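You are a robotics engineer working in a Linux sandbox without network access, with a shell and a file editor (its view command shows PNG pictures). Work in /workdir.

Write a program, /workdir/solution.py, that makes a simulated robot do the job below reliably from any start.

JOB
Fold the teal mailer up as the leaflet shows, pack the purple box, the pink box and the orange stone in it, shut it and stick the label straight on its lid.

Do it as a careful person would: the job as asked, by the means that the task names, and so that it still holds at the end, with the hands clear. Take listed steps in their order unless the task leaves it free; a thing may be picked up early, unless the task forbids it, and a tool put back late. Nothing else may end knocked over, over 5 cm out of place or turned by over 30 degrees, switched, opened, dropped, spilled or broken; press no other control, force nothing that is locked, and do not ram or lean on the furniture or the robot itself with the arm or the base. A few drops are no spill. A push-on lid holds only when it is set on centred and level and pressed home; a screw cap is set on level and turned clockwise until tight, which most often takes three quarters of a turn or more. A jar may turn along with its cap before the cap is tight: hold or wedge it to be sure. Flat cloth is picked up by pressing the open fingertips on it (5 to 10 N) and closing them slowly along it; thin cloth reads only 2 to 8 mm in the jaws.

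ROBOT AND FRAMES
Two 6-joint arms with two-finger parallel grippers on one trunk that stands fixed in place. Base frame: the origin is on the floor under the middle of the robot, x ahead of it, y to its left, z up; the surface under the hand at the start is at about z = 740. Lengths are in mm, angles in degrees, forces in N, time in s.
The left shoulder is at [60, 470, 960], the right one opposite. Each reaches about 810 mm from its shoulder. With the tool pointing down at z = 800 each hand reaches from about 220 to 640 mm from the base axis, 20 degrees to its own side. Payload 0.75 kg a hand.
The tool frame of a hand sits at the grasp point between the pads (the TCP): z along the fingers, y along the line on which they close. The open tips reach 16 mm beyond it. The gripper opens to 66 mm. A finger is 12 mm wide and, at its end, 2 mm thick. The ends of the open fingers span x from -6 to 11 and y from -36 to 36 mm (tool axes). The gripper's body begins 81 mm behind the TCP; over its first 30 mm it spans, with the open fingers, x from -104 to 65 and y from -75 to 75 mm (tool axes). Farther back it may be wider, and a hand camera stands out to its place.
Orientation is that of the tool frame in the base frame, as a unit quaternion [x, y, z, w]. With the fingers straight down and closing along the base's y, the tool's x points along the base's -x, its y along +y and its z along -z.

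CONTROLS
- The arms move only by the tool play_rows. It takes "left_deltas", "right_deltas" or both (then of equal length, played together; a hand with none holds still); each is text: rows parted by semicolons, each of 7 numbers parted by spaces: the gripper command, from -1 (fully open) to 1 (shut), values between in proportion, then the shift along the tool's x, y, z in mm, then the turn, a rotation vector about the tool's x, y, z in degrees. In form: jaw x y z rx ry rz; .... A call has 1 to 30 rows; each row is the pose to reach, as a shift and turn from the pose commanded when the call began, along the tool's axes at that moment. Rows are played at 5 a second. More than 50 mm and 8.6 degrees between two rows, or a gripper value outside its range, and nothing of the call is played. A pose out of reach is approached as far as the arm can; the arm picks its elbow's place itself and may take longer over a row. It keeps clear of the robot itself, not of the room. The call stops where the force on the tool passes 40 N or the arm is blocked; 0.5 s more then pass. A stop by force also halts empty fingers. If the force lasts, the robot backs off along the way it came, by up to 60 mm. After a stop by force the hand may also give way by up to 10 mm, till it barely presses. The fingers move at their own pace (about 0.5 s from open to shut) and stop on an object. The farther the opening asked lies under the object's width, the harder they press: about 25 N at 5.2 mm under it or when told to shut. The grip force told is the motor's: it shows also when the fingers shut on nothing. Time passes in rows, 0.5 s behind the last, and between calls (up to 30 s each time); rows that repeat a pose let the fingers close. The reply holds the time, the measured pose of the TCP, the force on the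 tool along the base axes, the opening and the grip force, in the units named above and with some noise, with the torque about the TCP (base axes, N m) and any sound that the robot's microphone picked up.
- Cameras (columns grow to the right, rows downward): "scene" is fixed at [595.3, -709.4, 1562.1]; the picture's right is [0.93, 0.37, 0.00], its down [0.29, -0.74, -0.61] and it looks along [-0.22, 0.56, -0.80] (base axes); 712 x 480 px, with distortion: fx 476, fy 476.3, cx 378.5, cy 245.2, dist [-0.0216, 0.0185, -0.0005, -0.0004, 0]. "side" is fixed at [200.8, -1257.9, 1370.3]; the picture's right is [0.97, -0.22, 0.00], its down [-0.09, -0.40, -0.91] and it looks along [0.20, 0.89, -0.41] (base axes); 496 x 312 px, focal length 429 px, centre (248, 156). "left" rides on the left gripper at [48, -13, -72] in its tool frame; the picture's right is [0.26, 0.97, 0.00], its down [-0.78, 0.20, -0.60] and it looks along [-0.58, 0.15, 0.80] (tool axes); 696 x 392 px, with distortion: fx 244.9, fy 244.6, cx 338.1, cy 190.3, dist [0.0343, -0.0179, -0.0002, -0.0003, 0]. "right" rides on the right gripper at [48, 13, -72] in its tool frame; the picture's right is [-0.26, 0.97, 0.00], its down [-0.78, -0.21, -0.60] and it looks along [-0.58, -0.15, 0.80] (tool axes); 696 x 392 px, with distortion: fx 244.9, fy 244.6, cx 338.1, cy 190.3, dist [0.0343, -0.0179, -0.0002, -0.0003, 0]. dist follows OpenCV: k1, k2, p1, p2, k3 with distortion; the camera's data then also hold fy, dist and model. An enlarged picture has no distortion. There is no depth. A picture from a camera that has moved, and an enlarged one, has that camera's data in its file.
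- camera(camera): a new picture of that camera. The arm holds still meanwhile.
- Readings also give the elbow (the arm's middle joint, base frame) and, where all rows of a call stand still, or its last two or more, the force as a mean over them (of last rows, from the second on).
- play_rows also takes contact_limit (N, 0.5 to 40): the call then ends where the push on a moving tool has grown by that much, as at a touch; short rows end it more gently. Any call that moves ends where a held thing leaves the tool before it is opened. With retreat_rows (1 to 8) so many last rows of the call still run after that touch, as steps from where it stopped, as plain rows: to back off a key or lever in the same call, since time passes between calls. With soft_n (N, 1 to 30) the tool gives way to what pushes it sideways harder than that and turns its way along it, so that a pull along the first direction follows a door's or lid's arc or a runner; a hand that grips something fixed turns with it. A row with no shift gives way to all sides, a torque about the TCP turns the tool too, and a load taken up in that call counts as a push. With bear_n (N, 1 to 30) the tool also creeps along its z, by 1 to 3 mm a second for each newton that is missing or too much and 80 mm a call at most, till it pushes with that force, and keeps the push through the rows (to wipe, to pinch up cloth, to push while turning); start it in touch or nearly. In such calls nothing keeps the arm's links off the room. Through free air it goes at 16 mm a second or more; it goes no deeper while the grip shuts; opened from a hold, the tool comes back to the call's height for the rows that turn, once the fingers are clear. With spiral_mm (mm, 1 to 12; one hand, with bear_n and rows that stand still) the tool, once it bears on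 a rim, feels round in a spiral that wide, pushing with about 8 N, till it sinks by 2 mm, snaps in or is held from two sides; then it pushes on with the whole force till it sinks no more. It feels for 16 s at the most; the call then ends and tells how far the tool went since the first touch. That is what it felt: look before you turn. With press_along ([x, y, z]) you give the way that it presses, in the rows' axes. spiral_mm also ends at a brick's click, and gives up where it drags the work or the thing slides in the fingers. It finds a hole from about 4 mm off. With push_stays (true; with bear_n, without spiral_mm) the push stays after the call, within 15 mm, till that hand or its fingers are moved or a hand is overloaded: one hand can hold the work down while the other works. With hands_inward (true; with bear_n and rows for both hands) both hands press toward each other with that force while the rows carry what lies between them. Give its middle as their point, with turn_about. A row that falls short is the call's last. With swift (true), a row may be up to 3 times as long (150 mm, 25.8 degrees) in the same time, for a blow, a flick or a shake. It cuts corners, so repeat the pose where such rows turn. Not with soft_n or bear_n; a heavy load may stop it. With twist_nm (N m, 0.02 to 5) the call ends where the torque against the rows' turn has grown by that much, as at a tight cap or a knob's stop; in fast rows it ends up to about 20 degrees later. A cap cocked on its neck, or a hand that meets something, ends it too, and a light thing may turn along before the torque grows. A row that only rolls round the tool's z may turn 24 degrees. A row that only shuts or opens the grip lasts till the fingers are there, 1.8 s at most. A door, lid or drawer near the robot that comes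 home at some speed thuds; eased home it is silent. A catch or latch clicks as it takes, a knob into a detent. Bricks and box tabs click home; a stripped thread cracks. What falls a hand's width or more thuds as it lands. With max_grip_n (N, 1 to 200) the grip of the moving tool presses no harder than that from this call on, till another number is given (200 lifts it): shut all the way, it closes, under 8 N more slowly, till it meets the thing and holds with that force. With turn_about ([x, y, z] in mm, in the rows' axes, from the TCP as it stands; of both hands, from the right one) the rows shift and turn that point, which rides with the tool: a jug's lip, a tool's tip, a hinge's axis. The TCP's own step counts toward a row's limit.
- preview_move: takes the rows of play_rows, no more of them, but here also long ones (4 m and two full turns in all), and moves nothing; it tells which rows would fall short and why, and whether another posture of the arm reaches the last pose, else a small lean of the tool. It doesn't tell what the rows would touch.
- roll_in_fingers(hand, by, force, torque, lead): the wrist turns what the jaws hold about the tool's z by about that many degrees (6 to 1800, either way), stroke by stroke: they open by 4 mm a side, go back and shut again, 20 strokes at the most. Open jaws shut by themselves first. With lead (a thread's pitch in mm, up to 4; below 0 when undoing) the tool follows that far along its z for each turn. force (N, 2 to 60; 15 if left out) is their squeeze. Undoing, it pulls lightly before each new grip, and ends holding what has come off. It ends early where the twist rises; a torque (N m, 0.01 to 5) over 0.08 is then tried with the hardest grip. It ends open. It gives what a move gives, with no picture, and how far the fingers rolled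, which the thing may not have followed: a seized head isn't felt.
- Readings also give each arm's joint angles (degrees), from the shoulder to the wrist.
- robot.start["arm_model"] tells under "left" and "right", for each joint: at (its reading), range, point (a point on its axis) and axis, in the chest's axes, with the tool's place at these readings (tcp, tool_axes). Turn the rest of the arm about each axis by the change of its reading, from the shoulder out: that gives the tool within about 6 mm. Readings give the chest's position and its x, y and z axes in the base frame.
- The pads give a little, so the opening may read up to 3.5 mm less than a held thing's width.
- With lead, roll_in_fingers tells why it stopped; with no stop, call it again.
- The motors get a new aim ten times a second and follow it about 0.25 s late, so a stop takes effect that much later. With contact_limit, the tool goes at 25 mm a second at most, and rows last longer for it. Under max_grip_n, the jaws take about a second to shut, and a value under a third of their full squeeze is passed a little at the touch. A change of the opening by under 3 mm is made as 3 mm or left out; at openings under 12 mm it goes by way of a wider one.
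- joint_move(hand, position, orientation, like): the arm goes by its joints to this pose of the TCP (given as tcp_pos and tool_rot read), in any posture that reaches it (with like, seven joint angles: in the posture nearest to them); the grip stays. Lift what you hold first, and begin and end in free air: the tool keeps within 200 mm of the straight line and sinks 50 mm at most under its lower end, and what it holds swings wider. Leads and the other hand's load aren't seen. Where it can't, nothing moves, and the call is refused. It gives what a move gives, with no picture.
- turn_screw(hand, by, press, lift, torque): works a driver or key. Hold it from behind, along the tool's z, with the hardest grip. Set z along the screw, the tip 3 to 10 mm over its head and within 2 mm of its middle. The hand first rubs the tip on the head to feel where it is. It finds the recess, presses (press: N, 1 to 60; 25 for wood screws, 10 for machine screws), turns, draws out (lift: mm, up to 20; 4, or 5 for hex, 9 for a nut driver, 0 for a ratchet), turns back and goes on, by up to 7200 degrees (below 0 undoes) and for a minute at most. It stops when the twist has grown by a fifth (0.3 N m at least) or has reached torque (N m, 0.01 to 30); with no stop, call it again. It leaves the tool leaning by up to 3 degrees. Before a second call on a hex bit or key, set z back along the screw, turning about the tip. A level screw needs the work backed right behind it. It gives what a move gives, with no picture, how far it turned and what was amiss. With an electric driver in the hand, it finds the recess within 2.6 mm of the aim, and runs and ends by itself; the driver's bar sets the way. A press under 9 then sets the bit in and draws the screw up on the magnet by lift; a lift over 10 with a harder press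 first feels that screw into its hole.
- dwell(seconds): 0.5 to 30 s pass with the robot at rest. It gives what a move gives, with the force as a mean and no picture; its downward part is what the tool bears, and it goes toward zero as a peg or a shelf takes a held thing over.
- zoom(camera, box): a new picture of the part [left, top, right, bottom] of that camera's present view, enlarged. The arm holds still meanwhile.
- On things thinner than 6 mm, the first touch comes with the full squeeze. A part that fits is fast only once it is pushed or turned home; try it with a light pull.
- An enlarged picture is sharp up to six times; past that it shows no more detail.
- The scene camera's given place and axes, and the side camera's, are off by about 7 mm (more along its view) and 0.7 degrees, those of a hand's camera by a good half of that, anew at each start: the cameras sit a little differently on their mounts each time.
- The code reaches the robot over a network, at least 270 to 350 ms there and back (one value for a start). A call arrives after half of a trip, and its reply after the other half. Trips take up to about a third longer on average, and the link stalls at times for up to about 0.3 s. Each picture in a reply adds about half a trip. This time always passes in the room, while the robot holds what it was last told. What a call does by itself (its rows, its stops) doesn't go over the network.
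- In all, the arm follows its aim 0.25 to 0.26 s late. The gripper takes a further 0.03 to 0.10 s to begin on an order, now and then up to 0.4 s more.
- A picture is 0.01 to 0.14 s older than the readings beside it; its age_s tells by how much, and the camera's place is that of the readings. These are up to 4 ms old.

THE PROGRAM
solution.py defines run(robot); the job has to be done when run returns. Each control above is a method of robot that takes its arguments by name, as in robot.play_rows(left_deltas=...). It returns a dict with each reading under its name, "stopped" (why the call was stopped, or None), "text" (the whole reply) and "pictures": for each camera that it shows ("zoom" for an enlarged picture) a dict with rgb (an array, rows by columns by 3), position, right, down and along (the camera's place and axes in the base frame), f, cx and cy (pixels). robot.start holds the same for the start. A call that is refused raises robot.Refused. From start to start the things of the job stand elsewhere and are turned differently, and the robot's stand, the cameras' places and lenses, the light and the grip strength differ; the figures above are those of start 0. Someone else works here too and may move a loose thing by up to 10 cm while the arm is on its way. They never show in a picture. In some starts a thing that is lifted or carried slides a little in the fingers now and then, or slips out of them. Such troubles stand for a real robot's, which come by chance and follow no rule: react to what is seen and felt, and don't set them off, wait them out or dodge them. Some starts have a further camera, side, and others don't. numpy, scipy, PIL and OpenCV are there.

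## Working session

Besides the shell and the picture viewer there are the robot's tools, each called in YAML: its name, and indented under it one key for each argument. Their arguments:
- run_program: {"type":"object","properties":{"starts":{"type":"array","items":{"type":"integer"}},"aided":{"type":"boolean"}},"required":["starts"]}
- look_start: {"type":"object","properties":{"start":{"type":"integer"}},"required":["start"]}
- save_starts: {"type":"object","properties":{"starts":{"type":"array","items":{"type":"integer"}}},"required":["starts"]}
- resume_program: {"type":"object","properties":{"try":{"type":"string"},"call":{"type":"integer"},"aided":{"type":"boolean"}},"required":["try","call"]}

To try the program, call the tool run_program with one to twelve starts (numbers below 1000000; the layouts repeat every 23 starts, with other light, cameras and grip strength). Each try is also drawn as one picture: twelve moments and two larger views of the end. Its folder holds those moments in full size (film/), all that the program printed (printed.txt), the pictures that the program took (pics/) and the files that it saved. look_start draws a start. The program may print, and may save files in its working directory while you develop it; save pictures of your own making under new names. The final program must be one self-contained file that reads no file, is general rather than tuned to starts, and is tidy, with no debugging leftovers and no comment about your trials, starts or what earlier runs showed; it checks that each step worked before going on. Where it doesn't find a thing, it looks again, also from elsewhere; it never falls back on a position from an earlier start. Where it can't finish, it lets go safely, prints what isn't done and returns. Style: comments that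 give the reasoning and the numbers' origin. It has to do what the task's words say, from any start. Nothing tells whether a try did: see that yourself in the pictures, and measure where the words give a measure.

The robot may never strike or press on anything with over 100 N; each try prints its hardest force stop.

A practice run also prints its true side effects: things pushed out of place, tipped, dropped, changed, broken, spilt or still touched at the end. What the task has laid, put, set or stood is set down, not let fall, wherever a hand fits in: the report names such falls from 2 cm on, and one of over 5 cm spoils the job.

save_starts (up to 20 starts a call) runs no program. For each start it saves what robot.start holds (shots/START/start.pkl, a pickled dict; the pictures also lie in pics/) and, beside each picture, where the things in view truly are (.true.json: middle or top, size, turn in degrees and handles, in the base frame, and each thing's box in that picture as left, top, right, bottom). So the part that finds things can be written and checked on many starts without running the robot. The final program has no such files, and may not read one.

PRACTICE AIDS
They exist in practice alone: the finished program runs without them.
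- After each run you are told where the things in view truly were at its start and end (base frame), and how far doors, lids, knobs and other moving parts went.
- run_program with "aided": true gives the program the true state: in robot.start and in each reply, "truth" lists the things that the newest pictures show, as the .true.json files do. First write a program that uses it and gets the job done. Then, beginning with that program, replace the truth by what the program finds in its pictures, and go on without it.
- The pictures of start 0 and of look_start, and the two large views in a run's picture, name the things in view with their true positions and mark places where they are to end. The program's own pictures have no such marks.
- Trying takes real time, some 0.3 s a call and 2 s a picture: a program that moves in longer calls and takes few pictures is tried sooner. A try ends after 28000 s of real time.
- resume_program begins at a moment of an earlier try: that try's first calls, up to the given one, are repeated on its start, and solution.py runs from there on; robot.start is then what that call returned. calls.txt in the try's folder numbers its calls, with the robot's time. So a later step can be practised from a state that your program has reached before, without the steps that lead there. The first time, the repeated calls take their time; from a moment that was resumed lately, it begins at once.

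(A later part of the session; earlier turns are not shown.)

```bash
cd /workdir && cat src/a_base.py src/k_job.py
```

```text
import itertools
import re
from functools import partial

import cv2
import numpy as np
from scipy.optimize import least_squares
from scipy.spatial import ConvexHull
from scipy.spatial.transform import Rotation

TABLE = 740.0
SIDES = ("left", "right")
UP = np.array([0.0, 0.0, 1.0])
SHUT, OPEN = 1.0, -1.0


class Trouble(Exception):
    """A step has not worked."""


# ---------------------------------------------------------------- geometry

def vec(*v):
    return np.array(v, float)


def unit(v):
    v = np.asarray(v, float)
    return v / (np.linalg.norm(v) + 1e-12)


def cross(a, b):
    return np.array([a[1] * b[2] - a[2] * b[1], a[2] * b[0] - a[0] * b[2], a[0] * b[1] - a[1] * b[0]])


def sind(a):
    return np.sin(np.radians(a))


def cosd(a):
    return np.cos(np.radians(a))


def wrap(a, period=360.0):
    return (a + period / 2) % period - period / 2


def turned(v):
    """Rotation matrix of a rotation vector in degrees."""
    return cv2.Rodrigues(np.radians(np.asarray(v, float)))[0]


def turn_of(R):
    """Rotation vector, in degrees, of a rotation matrix."""
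    return Rotation.from_matrix(R).as_rotvec(degrees=True)


def about_z(a):
    return turned([0, 0, a])


def nearest_rotation(M):
    u, _, v = np.linalg.svd(M)
    return u @ v


def tool_axes(z, y):
    """Tool orientation with the fingers along z that close as nearly along y as they can."""
    z = unit(z)
    y = unit(np.asarray(y, float) - z * np.dot(y, z))
    return np.column_stack([cross(y, z), y, z])


def jaw_for(opening):
    return float(np.clip(1 - opening / 33.0, -1, 1))


# ---------------------------------------------------------------- arms

TIP = vec(2.3, 0, 16)            # the middle of the fingertips' ends in the tool frame
JOINTS = [0, 1, 3, 4, 5, 6]      # of the seven angles that are read, the third is a dummy

# What lies between the motors' readings and the true hand, and how large it may be (one sigma):
# joint zeros, play taken up by the load, play taken up by the last motion, the arm's foot
# (shift, turn), and the camera's seat on the hand (shift, turn).
ZERO, LOAD_PLAY, MOVE_PLAY, FOOT, SEAT = slice(0, 6), slice(6, 12), slice(12, 18), slice(18, 24), slice(24, 30)
ERROR_SIGMA = vec(1.5, 1.5, 1.5, 2.5, 3, 3, 0.01, 0.01, 0.01, 0.4, 0.4, 0.4, 0.3, 0.1, 0.1, 0.2, 0.2, 0.2,
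                  10, 10, 10, 0.3, 0.3, 0.5, 4, 4, 4, 0.4, 0.4, 0.4)


# How hard each joint pushes per radian that it is held off its command (N m), from the force readings.
STIFFNESS = vec(60, 270, 260, 20, 70, 20)
# A joint comes to rest this many degrees off its command: SAG for each N m of the arm's weight on it, and
# FRICTION, with 0.06 more for each N m, against its last motion. Fitted to readings after free moves.
SAG = vec(0, 0.134, 0.135, 0.7, 0.4, 0)
FRICTION = vec(0.11, 0.3, 0.25, 0.13, 0.22, 0.17)


def other_side(side):
    return SIDES[side == "left"]


class Arm:
    """One arm's kinematics, its calibration, and what was last commanded and read."""

    def __init__(self, side, start):
        self.side = side
        self.sign = 1 if side == "left" else -1
        model = start["arm_model"][side]
        chest = np.array(start["chest position"], float)
        self.home = np.array(model["at"], float)[JOINTS]
        self.points = np.array(model["point"], float)[JOINTS] + chest
        self.axes = np.array([unit(a) for a in np.array(model["axis"], float)[JOINTS]])
        self.limits = np.array(model["range"], float)[JOINTS] + [3, -3]
        self.home_tcp = np.array(model["tcp"], float) + chest
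        self.home_axes = nearest_rotation(np.array(model["tool_axes"], float).T)
        self.error = np.zeros(30)
        self.way = np.zeros(6)                   # the direction in which each joint last moved
        self.extra_lead = np.zeros((2, 6))       # learnt on top of sag and friction, moving down and moving up
        self.stops = []                          # postures in which the arm was stopped short, to be shunned
        self.q = self.home.copy()
        self.take(start)
        self.command = (self.tcp, self.tcp_axes)
        self.q_command = self.q.copy()
        self.q_aim = self.q.copy()
        self.jaw = jaw_for(self.opening)
        self.lens = vec(48.2, -12.8 * self.sign, -72.3)      # the hand camera in the tool frame
        self.lens_axes = nearest_rotation(np.array([[0.2564, -0.7758, -0.5765], [0.9665, 0.2058, 0.153], [0, -0.5965, 0.8026]]))
        if side == "right":
            self.lens_axes = np.diag([1, -1, 1]) @ self.lens_axes @ np.diag([-1, 1, 1])

    def chain(self, q):
        """TCP, tool axes, and each joint's point and axis."""
        R, t = np.eye(3), np.zeros(3)
        points, axes = np.empty((6, 3)), np.empty((6, 3))
        for i in range(6):
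            points[i], axes[i] = R @ self.points[i] + t, R @ self.axes[i]
            R = R @ turned(self.axes[i] * (q[i] - self.home[i]))
            t = points[i] - R @ self.points[i]
        return R @ self.home_tcp + t, R @ self.home_axes, points, axes

    def load_signs(self, q):
        """Which way the hand's weight pushes each joint (a soft sign of its torque)."""
        tcp, R, points, axes = self.chain(q)
        centre = tcp - 110 * R[:, 2] - 10 * R[:, 0]
        return np.tanh((np.cross(centre - points, -UP) * axes).sum(1) / 12)

    def lead(self, q, way):
        """How far the command has to lie beyond the joint angles q, for joints that move this way."""
        tcp, R, points, axes = self.chain(q)
        # Upper arm, forearm and hand: the last joint that carries each, its weight in N, and its middle.
        parts = ((1, 8, (points[1] + points[2]) / 2), (2, 8, (points[2] + points[4]) / 2), (5, 10, tcp - R @ vec(10, 0, 110)))
        torque = sum((np.cross(middle - points, -UP) * axes).sum(1) * weight / 1000 * (np.arange(6) <= last) for last, weight, middle in parts)
        return way * (FRICTION + 0.06 * np.abs(torque)) - SAG * torque + np.where(way > 0, self.extra_lead[1], self.extra_lead[0])

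    def true_pose(self, q, error=None, way=None, load=None):
        e = self.error if error is None else error
        way = self.way if way is None else way
        load = self.load_signs(q) if load is None else load
        tcp, R = self.chain(q + e[ZERO] + e[LOAD_PLAY] * load - e[MOVE_PLAY] * way)[:2]
        foot = turned(e[FOOT][3:])
        return self.points[0] + foot @ (tcp - self.points[0]) + e[FOOT][:3], foot @ R

    def solve(self, tcp, R, q):
        """Joint angles near q at which the readings would give this pose, and the miss in mm."""
        q = np.array(q, float)
        for _ in range(40):
            t, Q, points, axes = self.chain(q)
            miss = np.r_[tcp - t, 200 * cv2.Rodrigues(R @ Q.T)[0].ravel()]
            if np.abs(miss).max() < 0.05:
                break
            J = np.vstack([np.cross(axes, t - points).T, 200 * axes.T])
            step = np.degrees(np.linalg.solve(J.T @ J + 20 * np.eye(6), J.T @ miss))
            before, q = q, np.clip(q + step * min(1, 20 / np.abs(step).max()), *self.limits.T)
            if np.abs(q - before).max() < 0.002:
                break
        return q, float(np.linalg.norm(miss))

    def solve_true(self, tcp, R, q):
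        """Readings near q at which the hand truly has this pose."""
        e = self.error
        foot = turned(e[FOOT][3:])
        tcp = self.points[0] + foot.T @ (tcp - e[FOOT][:3] - self.points[0])
        q, miss = self.solve(tcp, foot.T @ R, q + e[ZERO])
        return q - e[ZERO] - e[LOAD_PLAY] * self.load_signs(q), miss

    def take(self, reply):
        side = self.side
        self.tcp = np.array(reply[side + "_tcp_pos"], float)
        self.tcp_axes = Rotation.from_quat(reply[side + "_tool_rot"]).as_matrix()
        self.force = np.array(reply[side + "_ft_force"], float)
        self.opening = float(reply[side + "_opening"])
        # The pose is read more finely than the joint angles are.
        q = self.solve(self.tcp, self.tcp_axes, np.array(reply[side + "_joint angles"], float)[JOINTS])[0]
        self.way = np.clip(self.way + (q - self.q) / 0.3 * (np.abs(q - self.q) > 0.06), -1, 1)
        self.q = q

    def camera_pose(self, q, error=None, way=None, load=None):
        seat = (self.error if error is None else error)[SEAT]
        tcp, R = self.true_pose(q, error, way, load)
        return tcp + R @ (self.lens + seat[:3]), R @ turned(seat[3:]) @ self.lens_axes

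    def tip(self):
        """Where the point between the fingertips truly is, and the tool's axes."""
        tcp, R = self.true_pose(self.q)
        return tcp + R @ TIP, R

    def aim(self):
        """Where the fingertips were last sent."""
        tcp, R = self.true_pose(self.q_aim, way=np.zeros(6))
        return tcp + R @ TIP, R

    def posture(self, tip, R, q=None):
        return self.solve_true(tip - R @ TIP, R, self.q if q is None else q)

    def postures(self, stations):
        """Joint angles for many stations at once, in closed form, and the room (mm) left to the arm's limits.

        The shoulder, elbow and wrist bend in one upright plane, and the wrist's three axes meet in a point."""
        tcp, R0, (_, shoulder, elbow, _, wrist, _), _ = self.chain(vec(0, 0, 90, 0, 0, 0))
        a, b = np.linalg.norm(elbow - shoulder), np.linalg.norm(wrist - elbow)
        crook = np.arctan2(*(elbow - shoulder)[::2])
        R = np.array([s[1] for s in stations])
        x, y, h = (np.array([s[0] for s in stations]) - R @ (TIP + R0.T @ (tcp - wrist)) - self.error[FOOT][:3] - shoulder).T
        span = np.sqrt(x * x + y * y + h * h)
        bend = np.arccos(np.clip((span ** 2 - a * a - b * b) / (2 * a * b), -1, 1))
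        heading, upper = np.arctan2(y, x), np.arctan2(np.hypot(x, y), h) - np.arctan2(b * np.sin(bend), a + b * np.cos(bend))
        forearm = Rotation.from_euler("ZY", np.c_[heading, upper + bend - np.pi / 2])
        hand = (forearm.inv() * Rotation.from_matrix(R @ R0.T)).as_euler("XYX")
        mirror = vec(-self.sign, 1, 1, -self.sign, 1, -self.sign)
        q = np.degrees(np.c_[heading, upper - crook, bend + crook, hand]) * mirror - self.error[ZERO]
        # A degree at a joint counts as 3 mm. The wrist must stay bent, or its two rolling joints would spin.
        room = 3 * np.minimum(np.minimum(q - self.limits[:, 0], self.limits[:, 1] - q)[:, [0, 1, 3, 4, 5]].min(1), q[:, 4] - 10)
        return q, np.minimum(room, np.minimum(a + b - 4 - span, span - 170))

    def pushing(self, station, force):
        """The station to aim at so that the tips, held back at this one, push with the force."""
        q = self.posture(*station[:2], self.q_aim)[0]
        tcp, R, points, axes = self.chain(q)
        bend = np.degrees(np.cross(axes, tcp + R @ TIP - points) @ force / 1000 / STIFFNESS)
        tcp, R = self.true_pose(np.clip(q + bend, *(self.limits + [3, -3]).T), way=np.zeros(6))
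        return (tcp + R @ TIP, R) + tuple(station[2:])


class Rig:
    """The robot, moved in true fingertip poses."""

    def __init__(self, robot):
        self.robot = robot
        self.arms = {side: Arm(side, robot.start) for side in SIDES}
        self.reply = robot.start
        self.load = None         # what a hand is carrying, as a solid about its fingertips
        self.clicks = 0

    def call(self, name, **arguments):
        self.reply = getattr(self.robot, name)(**arguments)
        if "left_tcp_pos" in self.reply:
            for arm in self.arms.values():
                arm.take(self.reply)
        self.clicks += str(self.reply.get("heard")).count("click")
        return self.reply

    def joint_path(self, arm, stations, step, turn, glide):
        """Joint angles and jaw, row by row, through stations (tip, axes[, jaw]) on straight lines.

        The jaw takes its new value as the hand sets out for a station, or glides to it on the way."""
        (tip, R), q, jaw, rows = arm.aim(), arm.q_aim, arm.jaw, []
        for station in stations:
            goal, Q = np.asarray(station[0], float), station[1]
            before, jaw = jaw, station[2] if len(station) > 2 else jaw
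            swing, spread = turn_of(R.T @ Q), (jaw - before) * glide
            n = max(1, int(np.ceil(max(np.linalg.norm(goal - tip) / step, np.linalg.norm(swing) / turn, 33 * abs(spread) / step) - 0.01)))
            for f in np.arange(1, n + 1) / n:
                q, miss = arm.posture(tip + (goal - tip) * f, R @ turned(swing * f), q)
                if miss > 30:      # a little less is met only in drawing back, where it does no harm
                    raise Trouble(f"the {arm.side} hand cannot reach {np.round(goal)}")
                rows.append((q, jaw - spread * (1 - f)))
            tip, R = goal, Q
        return rows

    def go(self, side, stations, step=30.0, turn=6.0, settle=False, glide=False, **options):
        """Lead a hand's fingertips through stations."""
        self.play(side, self.joint_path(self.arms[side], stations, step, turn, glide), settle, **options)

    def anchor(self, side):
        """Rows count from the last command, which no reading tells. In free air a move by the joints sets it anew."""
        arm = self.arms[side]
        tcp, R = arm.command
        like = np.zeros(7)
        like[JOINTS] = arm.q_command
        try:
            self.call("joint_move", hand=side, position=tcp.tolist(), orientation=Rotation.from_matrix(R).as_quat().tolist(), like=like.tolist())
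        except self.robot.Refused:
            pass

    def play(self, side, path, settle=False, from_reading=False, free=True, **options):
        """Play a joint path, leading each joint by what its friction will cost. In free air that lead is learnt on."""
        arm, commands = self.arms[side], []
        last = arm.q - arm.error[MOVE_PLAY] * arm.way if from_reading else arm.q_aim
        lead, way, run = arm.q_command - last, np.zeros(6), np.zeros(6)
        for q, jaw in path:
            change = q - last
            moving = np.abs(change) > 0.06
            run = np.where(moving, np.where(np.sign(change) == way, run, 0) + np.abs(change), run)
            way = np.where(moving, np.sign(change), way)
            last = np.where(moving, q, last)
            lead = np.where(moving, arm.lead(q, way) + arm.error[MOVE_PLAY] * way, lead)
            commands.append((q, last + lead, jaw))
        self.send(arm, commands, options)
        if free:
            way *= run > 1.5
            surprise = np.clip(arm.q_command - arm.q - arm.lead(arm.q, way), -0.5, 0.5)
            arm.extra_lead += 0.12 * surprise * np.array([way < 0, way > 0])
        if settle and np.linalg.norm(arm.tip()[0] - arm.aim()[0]) > 1.2:
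            self.play(side, path[-1:], from_reading=True)

    @staticmethod
    def within_limits(arm, commands):
        """Rows as (aim, command, jaw, TCP, axes), split where a step would pass 50 mm or 8.6 degrees."""
        rows = [(arm.q_aim, arm.q_command, arm.jaw, *arm.command)]
        for aim, command, jaw in commands:
            old_aim, old, _, old_tcp, old_R = rows[-1]
            tcp, R = arm.chain(command)[:2]
            swing = turn_of(old_R.T @ R)
            parts = int(np.ceil(max(1, np.linalg.norm(tcp - old_tcp) / 44, np.linalg.norm(swing) / 7.6)))
            rows += [(old_aim + f * (aim - old_aim), old + f * (command - old), jaw, old_tcp + f * (tcp - old_tcp), old_R @ turned(f * swing))
                     for f in np.arange(1, parts + 1) / parts]
        return rows[1:]

    def send(self, arm, commands, options):
        """Play rows of (aim, command, jaw), 30 at a call."""
        other = self.arms[other_side(arm.side)]
        resting = (other.q_aim, other.q_command, other.jaw)
        while commands:
            rows, (tcp, R) = self.within_limits(arm, commands), arm.command
            text = "; ".join(" ".join(f"{v:.3f}" for v in np.r_[jaw, R.T @ (p - tcp), turn_of(R.T @ Q)]) for _, _, jaw, p, Q in rows[:30])
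            arm.q_aim, arm.q_command, arm.jaw, *arm.command = rows[:30][-1]
            reply = self.call("play_rows", **{arm.side + "_deltas": text}, **options)
            short = [each for each in self.arms.values() if reply["stopped"] or f"{each.side} hand out of reach" in reply["text"]]
            for each in short:
                # The robot has set its command back to where the tool was, and the arm has sagged from there.
                each.q_aim, each.q_command = each.q.copy(), each.q + each.lead(each.q, np.zeros(6))
                each.command = each.chain(each.q_command)[:2]
                self.anchor(each.side)
            # Card that slides between half-open jaws counts as a lost load. That is no reason to stop.
            slipped = re.search(r"stopped in row (\d+)[^:]*: the held thing left", reply["text"])
            if short and (self.load or not slipped):
                arm.stops.append(arm.q)
                raise Trouble(f"the {arm.side} arm stopped short: {reply['stopped'] or 'out of reach'}")
            if slipped:
                self.send(other, [resting], {})
            commands = [row[:3] for row in rows[min(int(slipped[1]), len(rows) - 1) if slipped else 30:]]


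# ---------------------------------------------------------------- the job

class Job(Labeller):
    def plan_finish(self, mailer):
        """The cost of all the work on the lid and the label."""
        total = 0
        for side in ("right", "left"):
            total += self.plan_wing(mailer, side)[0] if total < np.inf else 0
            mailer = mailer.folded({"wing " + TAG_OF[side]: 92})
        for plan, shape in ((lambda m: self.plan_lid(m, flap_ways), {}), (lambda m: self.plan_lid(m, shut_ways), {"flap": 52}),
                            (self.plan_label, CLOSED)):
            total += plan(mailer.folded(shape))[0] if total < np.inf else 0
        return total,

    def place_tray(self):
        """Best is a place that suits the rest of the job too, so that the packed box need not be moved again."""
        def plan(mailer):
            cost = self.plan_packing(mailer)
            return cost + (min(self.plan_finish(mailer)[0], 220) if cost < np.inf else 0),

        self.staged(plan, "pack the box", 200)

    def steps(self):
        """What is done, how, and which creases have to be measured anew if it goes wrong."""
        steps = [("finding the things", self.survey, None),
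                 ("folding up a first ear", self.make_handle, ["back ear L", "back ear R"])]
        steps += [(f"folding the {name}", partial(self.crease, name), [name])
                  for name in ("back ear L", "back ear R", "front", "front ear L", "front ear R", "outer L", "outer R")]
        steps += [("fetching the goods", self.fetch, []),
                  ("raising the walls and rolling the sides", self.build_tray, ["back", "front", *branch("outer L"), *branch("outer R")]),
                  ("placing the tray", self.place_tray, [])]
        steps += [(f"packing the {name}", partial(self.pack, name), []) for name in BERTHS]
        steps += [("placing the packed tray", partial(self.staged, self.plan_finish, "finish the box", 190), [])]
        steps += [(f"folding the lid's {side} wing", partial(self.fold_wing, side), ["wing " + TAG_OF[side]]) for side in ("right", "left")]
        return steps + [("folding the flap", self.fold_flap, ["flap"]), ("shutting the lid", self.shut, ["lid", "flap"]),
                        ("laying the label on the lid", self.lay_label, []), ("pressing the label on", self.smooth, [])]

    def withdraw(self):
        """Set down what is carried, let go, and take both hands up and aside."""
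        for side, arm in self.arms.items():
            tip, R = arm.tip()
            try:
                if self.load and arm.jaw == SHUT and arm.opening > 10:
                    self.go(side, [(vec(*tip[:2], TABLE + 6), R)], step=10, free=False, contact_limit=12)
            except Trouble:
                pass         # it has touched down
        self.load = None
        for side, arm in self.arms.items():
            here = arm.tip() + (jaw_for(arm.opening + 20 * (arm.opening > 1)),)
            try:
                if here[0][2] < TABLE + 230:
                    self.go(side, [here] * 3 + [backed(here, 50), raised(backed(here, 50), 30)], step=12, free=False, max_grip_n=200)
            except Trouble:
                pass         # it is as far back as it reaches
        if self.mailer and not self.mailer.locked():
            self.mailer = self.mailer.folded({name: min(self.mailer.angles[name], rest) for name, rest in (("back", 46), ("front", 72))})
        for side in SIDES:
            try:
                self.park(side)
            except Trouble:
                pass         # it stays where it was stopped

    def attempt(self, words, step, creases):
        """Do a step, trying again as often as bad luck can explain. Returns whether it has worked."""
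        for count in range(8):
            try:
                if count and creases is not None:
                    self.locate(*creases)
                step()
                return True
            except (Trouble, self.robot.Refused) as trouble:
                print(f"While {words}: {trouble}.")
                self.withdraw()
        return False


def run(robot):
    job = Job(robot)
    steps = job.steps()
    for k, step in enumerate(steps):
        if not job.attempt(*step):
            print("Not done:", "; ".join(words for words, _, _ in steps[k:]) + ".")
            return
    job.withdraw()
    print("The mailer is folded, packed, shut and labelled.")
```

```bash
cd /workdir && cat src/e_survey.py src/z_dev.py; cat S L
```

```text
# ---------------------------------------------------------------- getting to know the scene

def finger_mask(arm, view):
    """Where a hand's fingers may show in its picture, with 12 pixels to spare for the camera's seat."""
    mask, finger = np.zeros(view.card.shape, np.uint8), FINGER.points + (0, arm.opening / 2, 0)
    for s in (1, -1):
        pixels = view.project(finger * (1, s, 1) + TIP, arm.lens, arm.lens_axes)
        cv2.fillConvexPoly(mask, cv2.convexHull(np.clip(pixels, -3000, 3000).astype(np.int32)), 1)
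    return cv2.dilate(mask, np.ones((25, 25), np.uint8)) > 0


class Surveyor(Hands):
    def __init__(self, robot):
        super().__init__(robot)
        self.white = {}          # how grey looks to each hand camera
        self.table = None        # its near right and far left corner

    def look(self, camera):
        view = View(self.call("camera", camera=camera)["pictures"][camera], self.white.get(camera, 1.0))
        if camera in SIDES:
            arm = self.arms[camera]
            view.readings = camera, arm.q.copy(), arm.way.copy()
            view.p, view.R = arm.camera_pose(arm.q)
            view.fingers = finger_mask(arm, view)
        return view

    def peer_ways(self, side, target, distance, slant):
        """Ways to look at a spot from so many degrees off the vertical. It shows in the part of the picture that the open fingers leave free."""
        arm = self.arms[side]
        out = unit((target - arm.points[0]) * (1, 1, 0))
        for lean, roll, more in itertools.product((-10, 0, 15, 30, 45), range(-180, 180, 20), (0, 60, 120)):
            R = tool_axes(out * sind(lean) - UP * cosd(lean), cross(UP, out)) @ about_z(roll)
            sight = R @ arm.lens_axes @ vec(0, -sind(15), cosd(15))
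            cost = abs(np.degrees(np.arccos(-sight[2])) - slant) / 2 + slant * abs(roll) / 400 + more / 6
            yield cost, [(target - (distance + more) * sight + R @ (TIP - arm.lens), R, OPEN)]

    def peer(self, side, target, distance, slant=0):
        self.travel(side, *self.choose(side, self.peer_ways(side, target, distance, slant), self.around(side), "look"))
        return self.look(side)

    def overlook(self, distance):
        """Pictures of the whole table from above."""
        views = []
        for side in SIDES:
            self.park(other_side(side))
            views += [self.peer(side, vec(x, y * self.arms[side].sign, TABLE), distance) for x, y in ((350, 420), (520, 370), (520, 130), (330, 130))]
        self.park(side)
        return views

    def take_stock(self, views):
        """Note where the things stand. Returns the names of those that these views do not show."""
        for side in SIDES:
            own = [view for view in views if view.readings[0] == side]
            for view in own:
                view.p, view.R = self.arms[side].camera_pose(view.readings[1], way=view.readings[2])
            self.white[side] = grey_of(own, self.mailer)
            for view in own:
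                view.balance(self.white[side])
        self.table = find_table(views, self.mailer)
        found = {name: find_goods(views, name, self.table) for name in GOODS}
        found["label"] = max((find_label(view, self.table) for view in views), key=lambda f: f[1])
        found["leaflet"] = find_leaflet(views)
        self.things.update({name: thing for name, (thing, score) in found.items() if score > FOUND})
        if "label" in self.things:
            self.things["feeder"] = feeder_of(self.things["label"])
        return [name for name in (*GOODS, "label") if name not in self.things]

    def calibrate_arm(self, side, sightings, seats):
        """Look at the flat blank from postures like those of the work, and fit the arm's errors to what is seen."""
        arm, views, misfit = self.arms[side], [], []
        middle = self.mailer.at(0, 20, 0)
        out = unit((middle - arm.points[0]) * (1, 1, 0))
        across = cross(UP, out) * arm.sign
        # How far short of the blank's middle and how high the fingertips are, their lean out and across, and their roll.
        for short, height, lean, slant, roll in ((90, 230, 5, 0, 0), (60, 150, 15, -20, 40), (60, 110, 35, -25, 0), (20, 110, 35, 25, 10),
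                                                 (50, 120, 10, 30, -50), (40, 100, 25, 0, -100), (100, 90, 0, 0, 50)):
            R = tool_axes(out * np.tan(np.radians(lean)) + across * np.tan(np.radians(slant)) - UP, cross(UP, out)) @ about_z(arm.sign * roll)
            ways = [(abs(more), [(middle - out * (short + more) + UP * height, R, OPEN)]) for more in range(-60, 200, 20)]
            stations = self.best(side, ways, self.around(side), 40)[1]
            if stations:
                self.travel(side, stations[0])
                views.append(self.look(side))
                self.sight(arm, views[-1], sightings)
                if len(views) >= 3:
                    seats[side] = camera_seat(arm, views)
                self.mailer, misfit = calibrate(self.arms, self.mailer, sightings, seats)
        self.park(side)
        # The error model explains sightings of a blank that lay still to about one sigma.
        if sum(s.side == side for s in sightings) < max(5, len(views) - 1) or max(misfit) > 3:
            raise Trouble(f"the {side} hand's pictures of the blank do not agree")

    def sight(self, arm, view, sightings):
        """Work out from the flat blank's outline where this picture was taken."""
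        wide = sum(s.side == arm.side for s in sightings) < 3
        tries = [self.mailer] + ([find_blank([view])[0]] if wide else [])
        fits = [(fit_mailer(m, [view], {}, (12, 4), (40, 28, 20, 14, 8, 5, 3, 3) if wide else (20, 14, 8, 5, 3, 3)), m) for m in tries]
        (_, poses, fit), placed = max(fits, key=lambda f: f[0][2]["good"])
        if fit["good"] >= 60 and fit["share"] > 0.6:
            sightings.append(Sighting(arm, placed, poses[0], fit["information"]))

    def survey(self):
        """Find everything roughly, so as to keep clear of it; calibrate the arms on the blank; then find it exactly."""
        for side in SIDES:
            self.anchor(side)
        views = self.overlook(480)
        self.mailer = find_blank(views)[0]
        self.take_stock(views)
        sightings, seats = [], {}
        for side in SIDES:
            self.calibrate_arm(side, sightings, seats)
        self.things = {}
        missing = self.take_stock(views)
        for distance in (400, 540):
            missing = missing and self.take_stock(self.overlook(distance))
        if missing:
            raise Trouble(f"the {missing[0]} is nowhere to be seen")

    def locate(self, *creases, sides=SIDES):
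        """Find the mailer again with these hands' cameras. Any angle is allowed for the named creases."""
        for distance, slant in ((340, 45), (380, 25), (460, 0)):
            views = [self.peer(side, self.mailer.at(0, 30, 30), distance, slant) for side in sides]
            for mailer in (self.mailer, None):
                mailer, fit = match_mailer(mailer or search_mailer(self.mailer, views), views, creases)
                if fit["share"] > 0.6 and fit["good"] > 50:
                    self.mailer = mailer
                    return
        raise Trouble("the mailer is not to be seen in the shape that it should have")


# ---------------------------------------------------------------- development only
import pickle, os, sys, time, traceback
np.set_printoptions(precision=1, suppress=True, linewidth=220)
LOG = open('log.txt', 'a', buffering=1)
def log(*a): print(*a, file=LOG)
TN={'floor':'teal mailer','front':'front wall','back':'back wall','lid':'lid','flap':'tuck flap'}
for t,w in (('L','left'),('R','right')):
    TN.update({f'front ear {t}':f'{w} front ear',f'back ear {t}':f'{w} back ear',f'outer {t}':f'{w} outer wall',f'top {t}':f'{w} wall top',f'inner {t}':f'{w} inner wall',f'wing {t}':f'{w} lid wing'})
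SHORT={k:''.join(w[0] for w in k.split()) if ' ' in k else k[:2] for k in TN}; SHORT['floor']='TIP'
WATCH=set(); TRACE=set(); PREVIEW=set()
def hook(cls,name):
    def deco(f):
        old=getattr(cls,name) if isinstance(cls,type) else globals()[name]
        new=lambda *a,**k: f(old,*a,**k)
        if isinstance(cls,type): setattr(cls,name,new)
        else: globals()[name]=new
    return deco
@hook(Rig,'call')
def _(old,J,name,**k):
    if name=='play_rows' and PREVIEW&{f.name for f in traceback.extract_stack()}:
        p=J.robot.preview_move(**{a:b for a,b in k.items() if 'deltas' in a}); J.n+=1; log('  preview',J.n,p['text'][:400])
    r=old(J,name,**k); J.n=getattr(J,'n',0)+1
    if 'out of reach' in r['text']: log('  reach:',r['text'][:300],{s:(a.q.round(),a.q_aim.round()) for s,a in J.arms.items()})
    if r.get('stopped') or r.get('heard') or 'out of reach' in r['text']: log('  !',J.n,r.get('stopped'),r.get('heard'),'reach'*('out of reach' in r['text']))
    if 'truth' in r:
        J.truth=getattr(J,'truth',{})
        for t in r['truth']: J.truth[t['name'].replace('teal mailer ','')]=dict(t,n=J.n)
    return r
def keep(v): return dict({k:getattr(v,k) for k in ('p','R','f','centre','dist','readings')},png=cv2.imencode('.png',v.rgb)[1],white=getattr(v,'white',1.0))
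@hook(View,'balance')
def _(old,v,w): v.white=w; old(v,w)
def dump(J,tag,**k):
    if 'DRY' in globals(): return
    os.makedirs('v',exist_ok=True); pickle.dump(dict(_pack(k),truth=getattr(J,'truth',None),n=J.n),open(f'v/{J.n:04d}_{tag}.pkl','wb'))
def _pack(v):
    if isinstance(v,View): return keep(v)
    if type(v).__name__ in globals() and isinstance(globals()[type(v).__name__],type) and type(v).__module__==_pack.__module__: return ('__obj',type(v).__name__,_pack(v.__dict__))
    if isinstance(v,dict): return {k:_pack(x) for k,x in v.items()}
    if type(v) in (list,tuple): return type(v)(_pack(x) for x in v)
    return v
def START0(): return dict(pickle.load(open('/workdir/shots/22/start.pkl','rb')))
def _unpack(v):
    if type(v) is tuple and len(v)==3 and isinstance(v[0],str) and v[0]=='__obj':
        o=globals()[v[1]].__new__(globals()[v[1]]); o.__dict__.update(_unpack(v[2])); getattr(o,'angles',{}).setdefault('floor',0.0); return o
    if isinstance(v,dict) and 'png' in v:
        w=View(dict(rgb=cv2.imdecode(v['png'],1),position=v['p'],right=v['R'][:,0],down=v['R'][:,1],along=v['R'][:,2],f=v['f'][0],fy=v['f'][1],cx=v['centre'][0]+.5,cy=v['centre'][1]+.5,dist=v['dist']),v['white']); w.readings=v['readings']; w.fingers=w.readings and finger_mask(Arm(w.readings[0],START0()),w); return w
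    if isinstance(v,dict): return {k:_unpack(x) for k,x in v.items()}
    if type(v) in (list,tuple): return type(v)(_unpack(x) for x in v)
    return v
def save(J,name):
    pickle.dump(_pack({k:v for k,v in J.__dict__.items() if k not in ('robot','reply')}),open(f'ck_{name}.pkl','wb'))
def restore(robot,path):
    J=Job(robot); fresh=J.arms; J.__dict__.update(_unpack(pickle.load(open('/workdir/runs/'+path,'rb'))))
    for s,a in J.arms.items(): a.__dict__.update({k:v for k,v in fresh[s].__dict__.items() if k not in a.__dict__})
    return J
def pose(m): return f'({m.x:.0f},{m.y:.0f},{m.yaw:.0f})'
def shape(J):
    T=getattr(J,'truth',{}); out=[]
    for k,a in J.mailer.angles.items():
        t=T.get(TN[k]); t=t.get('now',t.get('tilt')) if t and t['n']>=J.n-6 else None
        if abs(a-J.__dict__.setdefault('told',{}).get(k,0))>3 or (t is not None and abs(t-a)>4): out.append(f"{SHORT[k]}{a:.0f}"+(f"/{t:.0f}" if t is not None else '')); J.told[k]=a
    return ' '.join(out)
def off(J):
    t=getattr(J,'truth',{}).get('teal mailer')
    return f"e({J.mailer.x-t['centre'][0]:.1f},{J.mailer.y-t['centre'][1]:.1f},{wrap(J.mailer.yaw-t['yaw']):.1f})" if t else ''
def snap(J,tag='',centre=None,size=200):
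    if 'DRY' in globals(): return
    if not hasattr(J,'scene0'): w=View(J.call('camera',camera='scene')['pictures']['scene']); J.scene0=(w.p,w.R,w.f,w.centre)
    p,R,f,c=J.scene0; q=((J.mailer.at(0,20,50) if centre is None else centre)-p)@R; u=q[:2]/q[2]*f+c; h=size*f[0]/q[2]
    reply=J.reply; r=J.call('zoom',camera='scene',box=[int(v) for v in (max(0,u[0]-h),max(0,u[1]-h*.7),min(712,u[0]+h),min(480,u[1]+h*.7))]); J.reply=reply
    os.makedirs('s',exist_ok=True); cv2.imwrite(f's/{J.n:04d}_{tag}.png',np.asarray(r['pictures']['zoom']['rgb'])[...,::-1])
def note(J,side,tag):
    a=J.arms[side]; t,R=a.tip(); m=J.mailer
    A,B=sorted((m.local(t+s*R[:,1]*a.opening/2) for s in (1,-1)),key=lambda p:-np.hypot(*p[:2]))
    log('   ',J.n,tag,side[0],'A',A,'B',B,'lag',m.axes.T@(t-a.aim()[0]),'F',(m.axes.T@a.force).round(),'o',a.opening,J.reply.get(side+'_gripper_force'))
SPLIT=set()
def true_tray(J):
    t=getattr(J,'truth',{}).get('teal mailer')
    return f"tray{J.mailer.local(vec(*t['centre'])).round()}{wrap(t['yaw']-J.mailer.yaw):.1f}" if t and t['n']==J.n else ''
@hook(Rig,'go')
def _(old,J,side,stations,*a,**k):
    fr=sys._getframe(2); name=fr.f_code.co_name; tag=f'{name}{fr.f_lineno-fr.f_code.co_firstlineno}'
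    for part in [[s] for s in stations] if tag in SPLIT else [stations]:
        try: old(J,side,part,*a,**k)
        finally:
            if name in WATCH or name in TRACE: note(J,side,tag)
        if name in WATCH: snap(J,tag); T=getattr(J,"truth",{}); log("        ",true_tray(J),*[f"{SHORT[k]}{T[v]['now']:.0f}" for k,v in TN.items() if v in T and T[v]['n']==J.n and abs(T[v].get('now',0))>3])
FITS=[]; PLAYS=[]
@hook(Rig,'play')
def _(old,J,side,path,settle=False,from_reading=False,free=True,**k):
    a=J.arms[side]; rec=dict(side=side,free=free,fr=from_reading,q0=a.q.copy(),aim0=a.q_aim.copy(),cmd0=a.q_command.copy(),path=np.array([p[0] for p in path]),extra=a.extra_lead.copy(),load=bool(J.load))
    old(J,side,path,False,from_reading,free,**k)
    if 'DRY' not in globals():
        PLAYS.append(dict(rec,n=J.n,q=a.q.copy(),aim=a.q_aim.copy(),cmd=a.q_command.copy(),lag=a.tip()[0]-a.aim()[0],force=a.force,settle=settle,error=a.error.copy(),way=a.way.copy()))
        if len(PLAYS)%10==0: pickle.dump(PLAYS,open('plays.pkl','wb'))
    if settle and np.linalg.norm(a.tip()[0]-a.aim()[0])>1.2: J.play(side,path[-1:],from_reading=True)
@hook(None,'fit_mailer')
def _(old,m,views,loose,*a):
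    r=old(m,views,loose,*a)
    if loose: FITS.append((m,views,r[2]['good'],r[2]['share']))
    return r
@hook(Surveyor,'locate')
def _(old,J,*creases,**k):
    FITS.clear(); before=J.mailer
    try: old(J,*creases,**k)
    finally:
        if FITS:
            log('   ',J.n,'loc',pose(J.mailer),f'd{np.hypot(before.x-J.mailer.x,before.y-J.mailer.y):.0f}',off(J),' '.join(f'{g}:{s:.2f}' for _,_,g,s in FITS if s>=max(f[3] for f in FITS)-1e-9 or (g,s)==FITS[0][2:]),shape(J))
            dump(J,'loc',before=before,after=J.mailer,views=FITS[0][1],creases=creases)
@hook(Surveyor,'take_stock')
def _(old,J,views):
    r=old(J,views); T=getattr(J,'truth',{}); dump(J,'stock',views=views,mailer=J.mailer)
    log('   ',J.n,'stock',pose(J.mailer),off(J),np.array(J.table).ravel().round(),r,*[f"{n[:4]}{(t.middle-T[n]['centre'])[:2].round()}" if n in T else f'{n[:4]}{t.middle[:2].round()}' for n,t in J.things.items() if n!='feeder']); return r
@hook(Porter,'recognise')
def _(old,J,view,name):
    before=J.things[name]; r=old(J,view,name); t=getattr(J,'truth',{}).get(name); th=J.things[name]; dump(J,'rec',view=view,name=name,before=before)
    if 'DRY' not in globals(): log('   ',J.n,'rec',name,r and round(r),t and ((th.middle-t['centre']).round(1),round(wrap(th.yaw-t['yaw']-90*('stone' in name),180),1)))
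    return r
@hook(Porter,'shift')
def _(old,J,name,berth): log('   ',J.n,'shift',name,J.things[name].middle[:2].round(),'->',berth.middle[:2].round()); old(J,name,berth)
@hook(Porter,'shove')
def _(old,J,name): log('   ',J.n,'shove',name); old(J,name)
@hook(Mover,'carry')
def _(old,J,goal): log('   ',J.n,'carry',pose(J.mailer),'->',pose(goal)); old(J,goal)
@hook(Mover,'take_hold')
def _(old,J,side,*a):
    try: old(J,side,*a)
    finally:
        if 'take_hold' in TRACE or sys._getframe(2).f_code.co_name=='carry': log('   ',J.n,'hold',side,J.mailer.local(J.arms[side].tip()[0]).round(),J.arms[side].opening)
@hook(Mover,'staged')
def _(old,J,plan,purpose,*a):
    costs=[]
    def p(m):
        r=plan(m)
        if m is J.mailer: costs.append(f'{r[0]:.0f}'+(r[1][0] if len(r)>1 and isinstance(r[1],str) else ''))
        return r
    try: return old(J,p,purpose,*a)
    finally: log('   ',J.n,'plan',purpose,*costs)
@hook(None,'find_stuck_label')
def _(old,view,m):
    th,sc=old(view,m); t=getattr(JOB,'truth',{}).get('label'); log('   ',JOB.n,'stuck',m.local(th.middle),round(wrap(th.yaw-m.yaw),1),round(sc,2),pose(m),true_tray(JOB),t and (m.local(vec(*t['centre'])).round(),round(wrap(t['yaw']-m.yaw),1))); dump(JOB,'stuck',views=[view],mailer=m); return th,sc
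@hook(Labeller,'spot_label')
def _(old,J):
    before=J.things['label']; old(J); t=getattr(J,'truth',{}).get('label'); th=J.things['label']
    log('   ',J.n,'label',(th.middle-before.middle).round(),t and ((th.middle-t['centre']).round(1),round(wrap(th.yaw-t['yaw']),1)))
@hook(Job,'withdraw')
def _(old,J):
    e=sys.exc_info()[1]
    if e:
        log('  TROUBLE',J.n,e,[f.name for f in traceback.extract_tb(e.__traceback__) if f.name not in ('_','<lambda>','attempt')]); snap(J,'trouble'); J.troubles=getattr(J,'troubles',0)+1
        if J.troubles>=MOST: raise Enough
    old(J)
class Enough(Exception): pass
MOST=99
def dev(robot,start=None,until=99,most=99,watch='',trace=''):
    """start: 'NNN_startN/K' resumes at step K"""
    global JOB,MOST; MOST=most; WATCH.update(watch.split()); TRACE.update(trace.split())
    first=int(start.split('/')[1]) if start else 0
    J=JOB=restore(robot,start.replace('/','/ck_')+'.pkl') if start else Job(robot); J.n=getattr(J,'n',0); J.troubles=0
    if start and 'DRY' not in globals():
        for s,a in J.arms.items(): a.take(robot.start)
    try:
        for k,step in list(enumerate(J.steps()))[first:until]:
            save(J,k); log(f'STEP {k} @{J.n} {step[0]} t={J.reply.get("t",0):.0f} cpu={time.process_time():.0f}')
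            if not J.attempt(*step): log('GAVE UP'); return J
        save(J,k+1); log(f'END {k+1} @{J.n}'); J.withdraw()
    except Enough: pass
    except Exception as e: log('CRASH Error',repr(e),[f'{f.name}:{f.lineno}' for f in traceback.extract_tb(e.__traceback__)][-7:],traceback.extract_tb(e.__traceback__)[-1].line)
    return J
@hook(Folder,'brace')
def _(old,J,side,*a): old(J,side,*a); J.holder=side; save(J,'r'); log(f'BRACED @{J.n} {side}')
@hook(Folder,'bend_back')
def _(old,J): old(J); save(J,'b'); log(f'BENT @{J.n}')
#!/bin/bash
# troubles, stops and label results of all runs with the last (or given) number
n=${1:-$(ls /workdir/runs | tail -1 | cut -d_ -f1)}
for d in /workdir/runs/${n}_*; do echo "== $(basename $d) L$(( ${d##*start} % 23 ))"; awk '/^STEP/{s=$2" "$3} /TROUBLE|CRASH|GAVE|stuck|^END|^  ! /{ if ($0 !~ /held thing left the tool; the commanded pose is now the measured one None/ && $0 !~ /None \[?.*click/) print "["s"]"$0}' $d/log.txt | sed 's/np.float64//; s/array//; s/; the commanded pose is now the measured one//' | cut -c1-${W:-210}; done
#!/bin/bash
# last run: log + montage of snaps
d=$(ls -d /workdir/runs/* | tail -1); echo $d; cat $d/log.txt | cut -c1-${W:-330}; tail -5 $d/printed.txt
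ls $d/s/*.png >/dev/null 2>&1 && python3 /workdir/mont.py ${1:-4} ${2:-400} $d/s/*.png
```

```bash
cd /workdir && ls runs | tail -12; for r in 131 132 133; do echo == $r; cat runs/${r}_*/log.txt 2>/dev/null | cut -c1-220 | tail -22; tail -8 runs/${r}_*/printed.txt | cut -c1-200; tail -1 runs/${r}_*/calls.txt | cut -c1-150; done
```

```text
127_start61
127_start62
127_start63
127_start64
127_start65
127_start66
128_start63
129_start63
130_start63
131_start63
132_start63
133_start63
== 131
    376 loc (405,141,-72) d1 e(-4.2,-3.7,-0.7) 269:0.64 beL87/82 oL24/30
    378 press3 r A [ 88.3 -19.7  70.2] B [ 88.3 -19.7  70.2] lag [0.8 0.3 0.2] F [ 1. -1.  1.] o 0.0 0.0
         tray[-2.  5.  1.]0.7 feL89 beL82 oL30 feR89 beR89 oR90 tR92 iR88
    380 press4 r A [ 87.6 -20.4  60.8] B [ 87.6 -20.4  60.8] lag [-6.5 19.5 39.3] F [-4.  6. 25.] o 0.0 0.1
         tray[-2.  5.  2.]0.7 feL89 beL82 oL30 feR89 beR89 oR90 tR92 iR88
    382 roll14 r A [ 87.6 -20.  101. ] B [ 87.6 -20.  101. ] lag [ 0.1 -0.  -0.9] F [-1.  1. -3.] o 0.0 0.0
         tray[-2.  5.  2.]0.7 feL89 beL82 oL30 feR89 tR92 iR88
    385 loc (405,142,-72) d0 e(-4.2,-3.5,-0.7) 268:0.69 beL87/82 oL24/30
    387 press3 r A [ 87.  -19.7  69.7] B [ 87.  -19.7  69.7] lag [-0.5  0.4 -0.3] F [-0.  0.  2.] o 0.0 0.1
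         tray[-2.  5.  1.]0.7 feL89 beL82 oL30 feR89 beR89 oR90 tR92 iR88
    389 press4 r A [ 86.8 -20.5  61. ] B [ 86.8 -20.5  61. ] lag [-7.3 19.4 39.6] F [ 3. -0. 22.] o 0.0 0.0
         tray[-2.  5.  2.]0.7 feL89 beL82 oL30 feR89 beR89 oR90 tR92 iR88
    391 roll14 r A [ 87.5 -20.1 100.8] B [ 87.5 -20.1 100.8] lag [ 0.  -0.1 -1.2] F [-1.  2. -4.] o 0.0 0.0
         tray[-1.  5.  2.]0.7 feL89 beL82 oL30 feR89 tR92 iR88
    394 loc (404,141,-72) d1 e(-5.1,-3.7,-1.0) 264:0.68 beL87/82 oL24/30
    396 press3 r A [ 87.2 -21.4  70.8] B [ 87.2 -21.4  70.8] lag [-0.3 -1.4  0.8] F [-1.  1.  1.] o 0.0 22.7
         tray[-2.  6.  1.]1.0 feL89 beL82 oL30 feR89 beR89 oR90 tR92 iR88
    398 press4 r A [ 86.6 -21.2  61.2] B [ 86.6 -21.2  61.2] lag [-7.6 18.6 39.6] F [ 1.  2. 25.] o 0.0 22.3
         tray[-2.  6.  2.]1.0 feL89 beL82 oL30 feR89 beR89 oR90 tR92 iR88
    400 roll14 r A [ 87.9 -20.8 100.8] B [ 87.9 -20.8 100.8] lag [ 0.4 -0.8 -1.2] F [-1.  2. -3.] o 0.0 22.3
         tray[-2.  5.  2.]1.0 feL89 beL82 oL30 feR89 tR92 iR87
TROUBLE the tabs of the right side have not clicked home
401 1089.8 s zoom
== 132
t: 1093.0
left_tcp_pos: [338.3, 218.3, 839.7]
left_tool_rot: [-0.064, 0.929, 0.016, 0.364]
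left_ft_force: [1.7, -3.0, -3.2]
left_wrist_torque: [-0.07, 0.03, -0.1]
left_opening: 32.8
left_gripper_force None
b TIP0.0 feL88.9 oL29.9 tL1.0 iL1.1 wL1.2 feR89.4 oR89.5 tR92.0 iR87.3 wR0.5
405 1097.2 s camera
== 133
press None TIP0.0 feR89.5 beR89.5 oR89.9 tR92.0 iR87.3
turn None TIP0.0 feR90.0 beR89.9 oR90.4 tR92.0 iR87.3
turn None TIP0.0 feR89.4 beR89.4 oR89.5 tR91.9 iR87.4
turn None TIP0.0 feR89.4 beR89.4 oR89.5 tR91.9 iR87.4
up None TIP0.0 feR89.4 oR89.5 tR91.9 iR87.4 wR0.5
back None TIP0.0 feR89.4 tR91.9 iR87.4 wR0.5
back None TIP0.0 feR89.4 tR91.9 iR87.4 wR0.5
back None TIP0.0 feR89.4 oR89.5 tR91.9 iR87.4
436 1123.1 s camera
```

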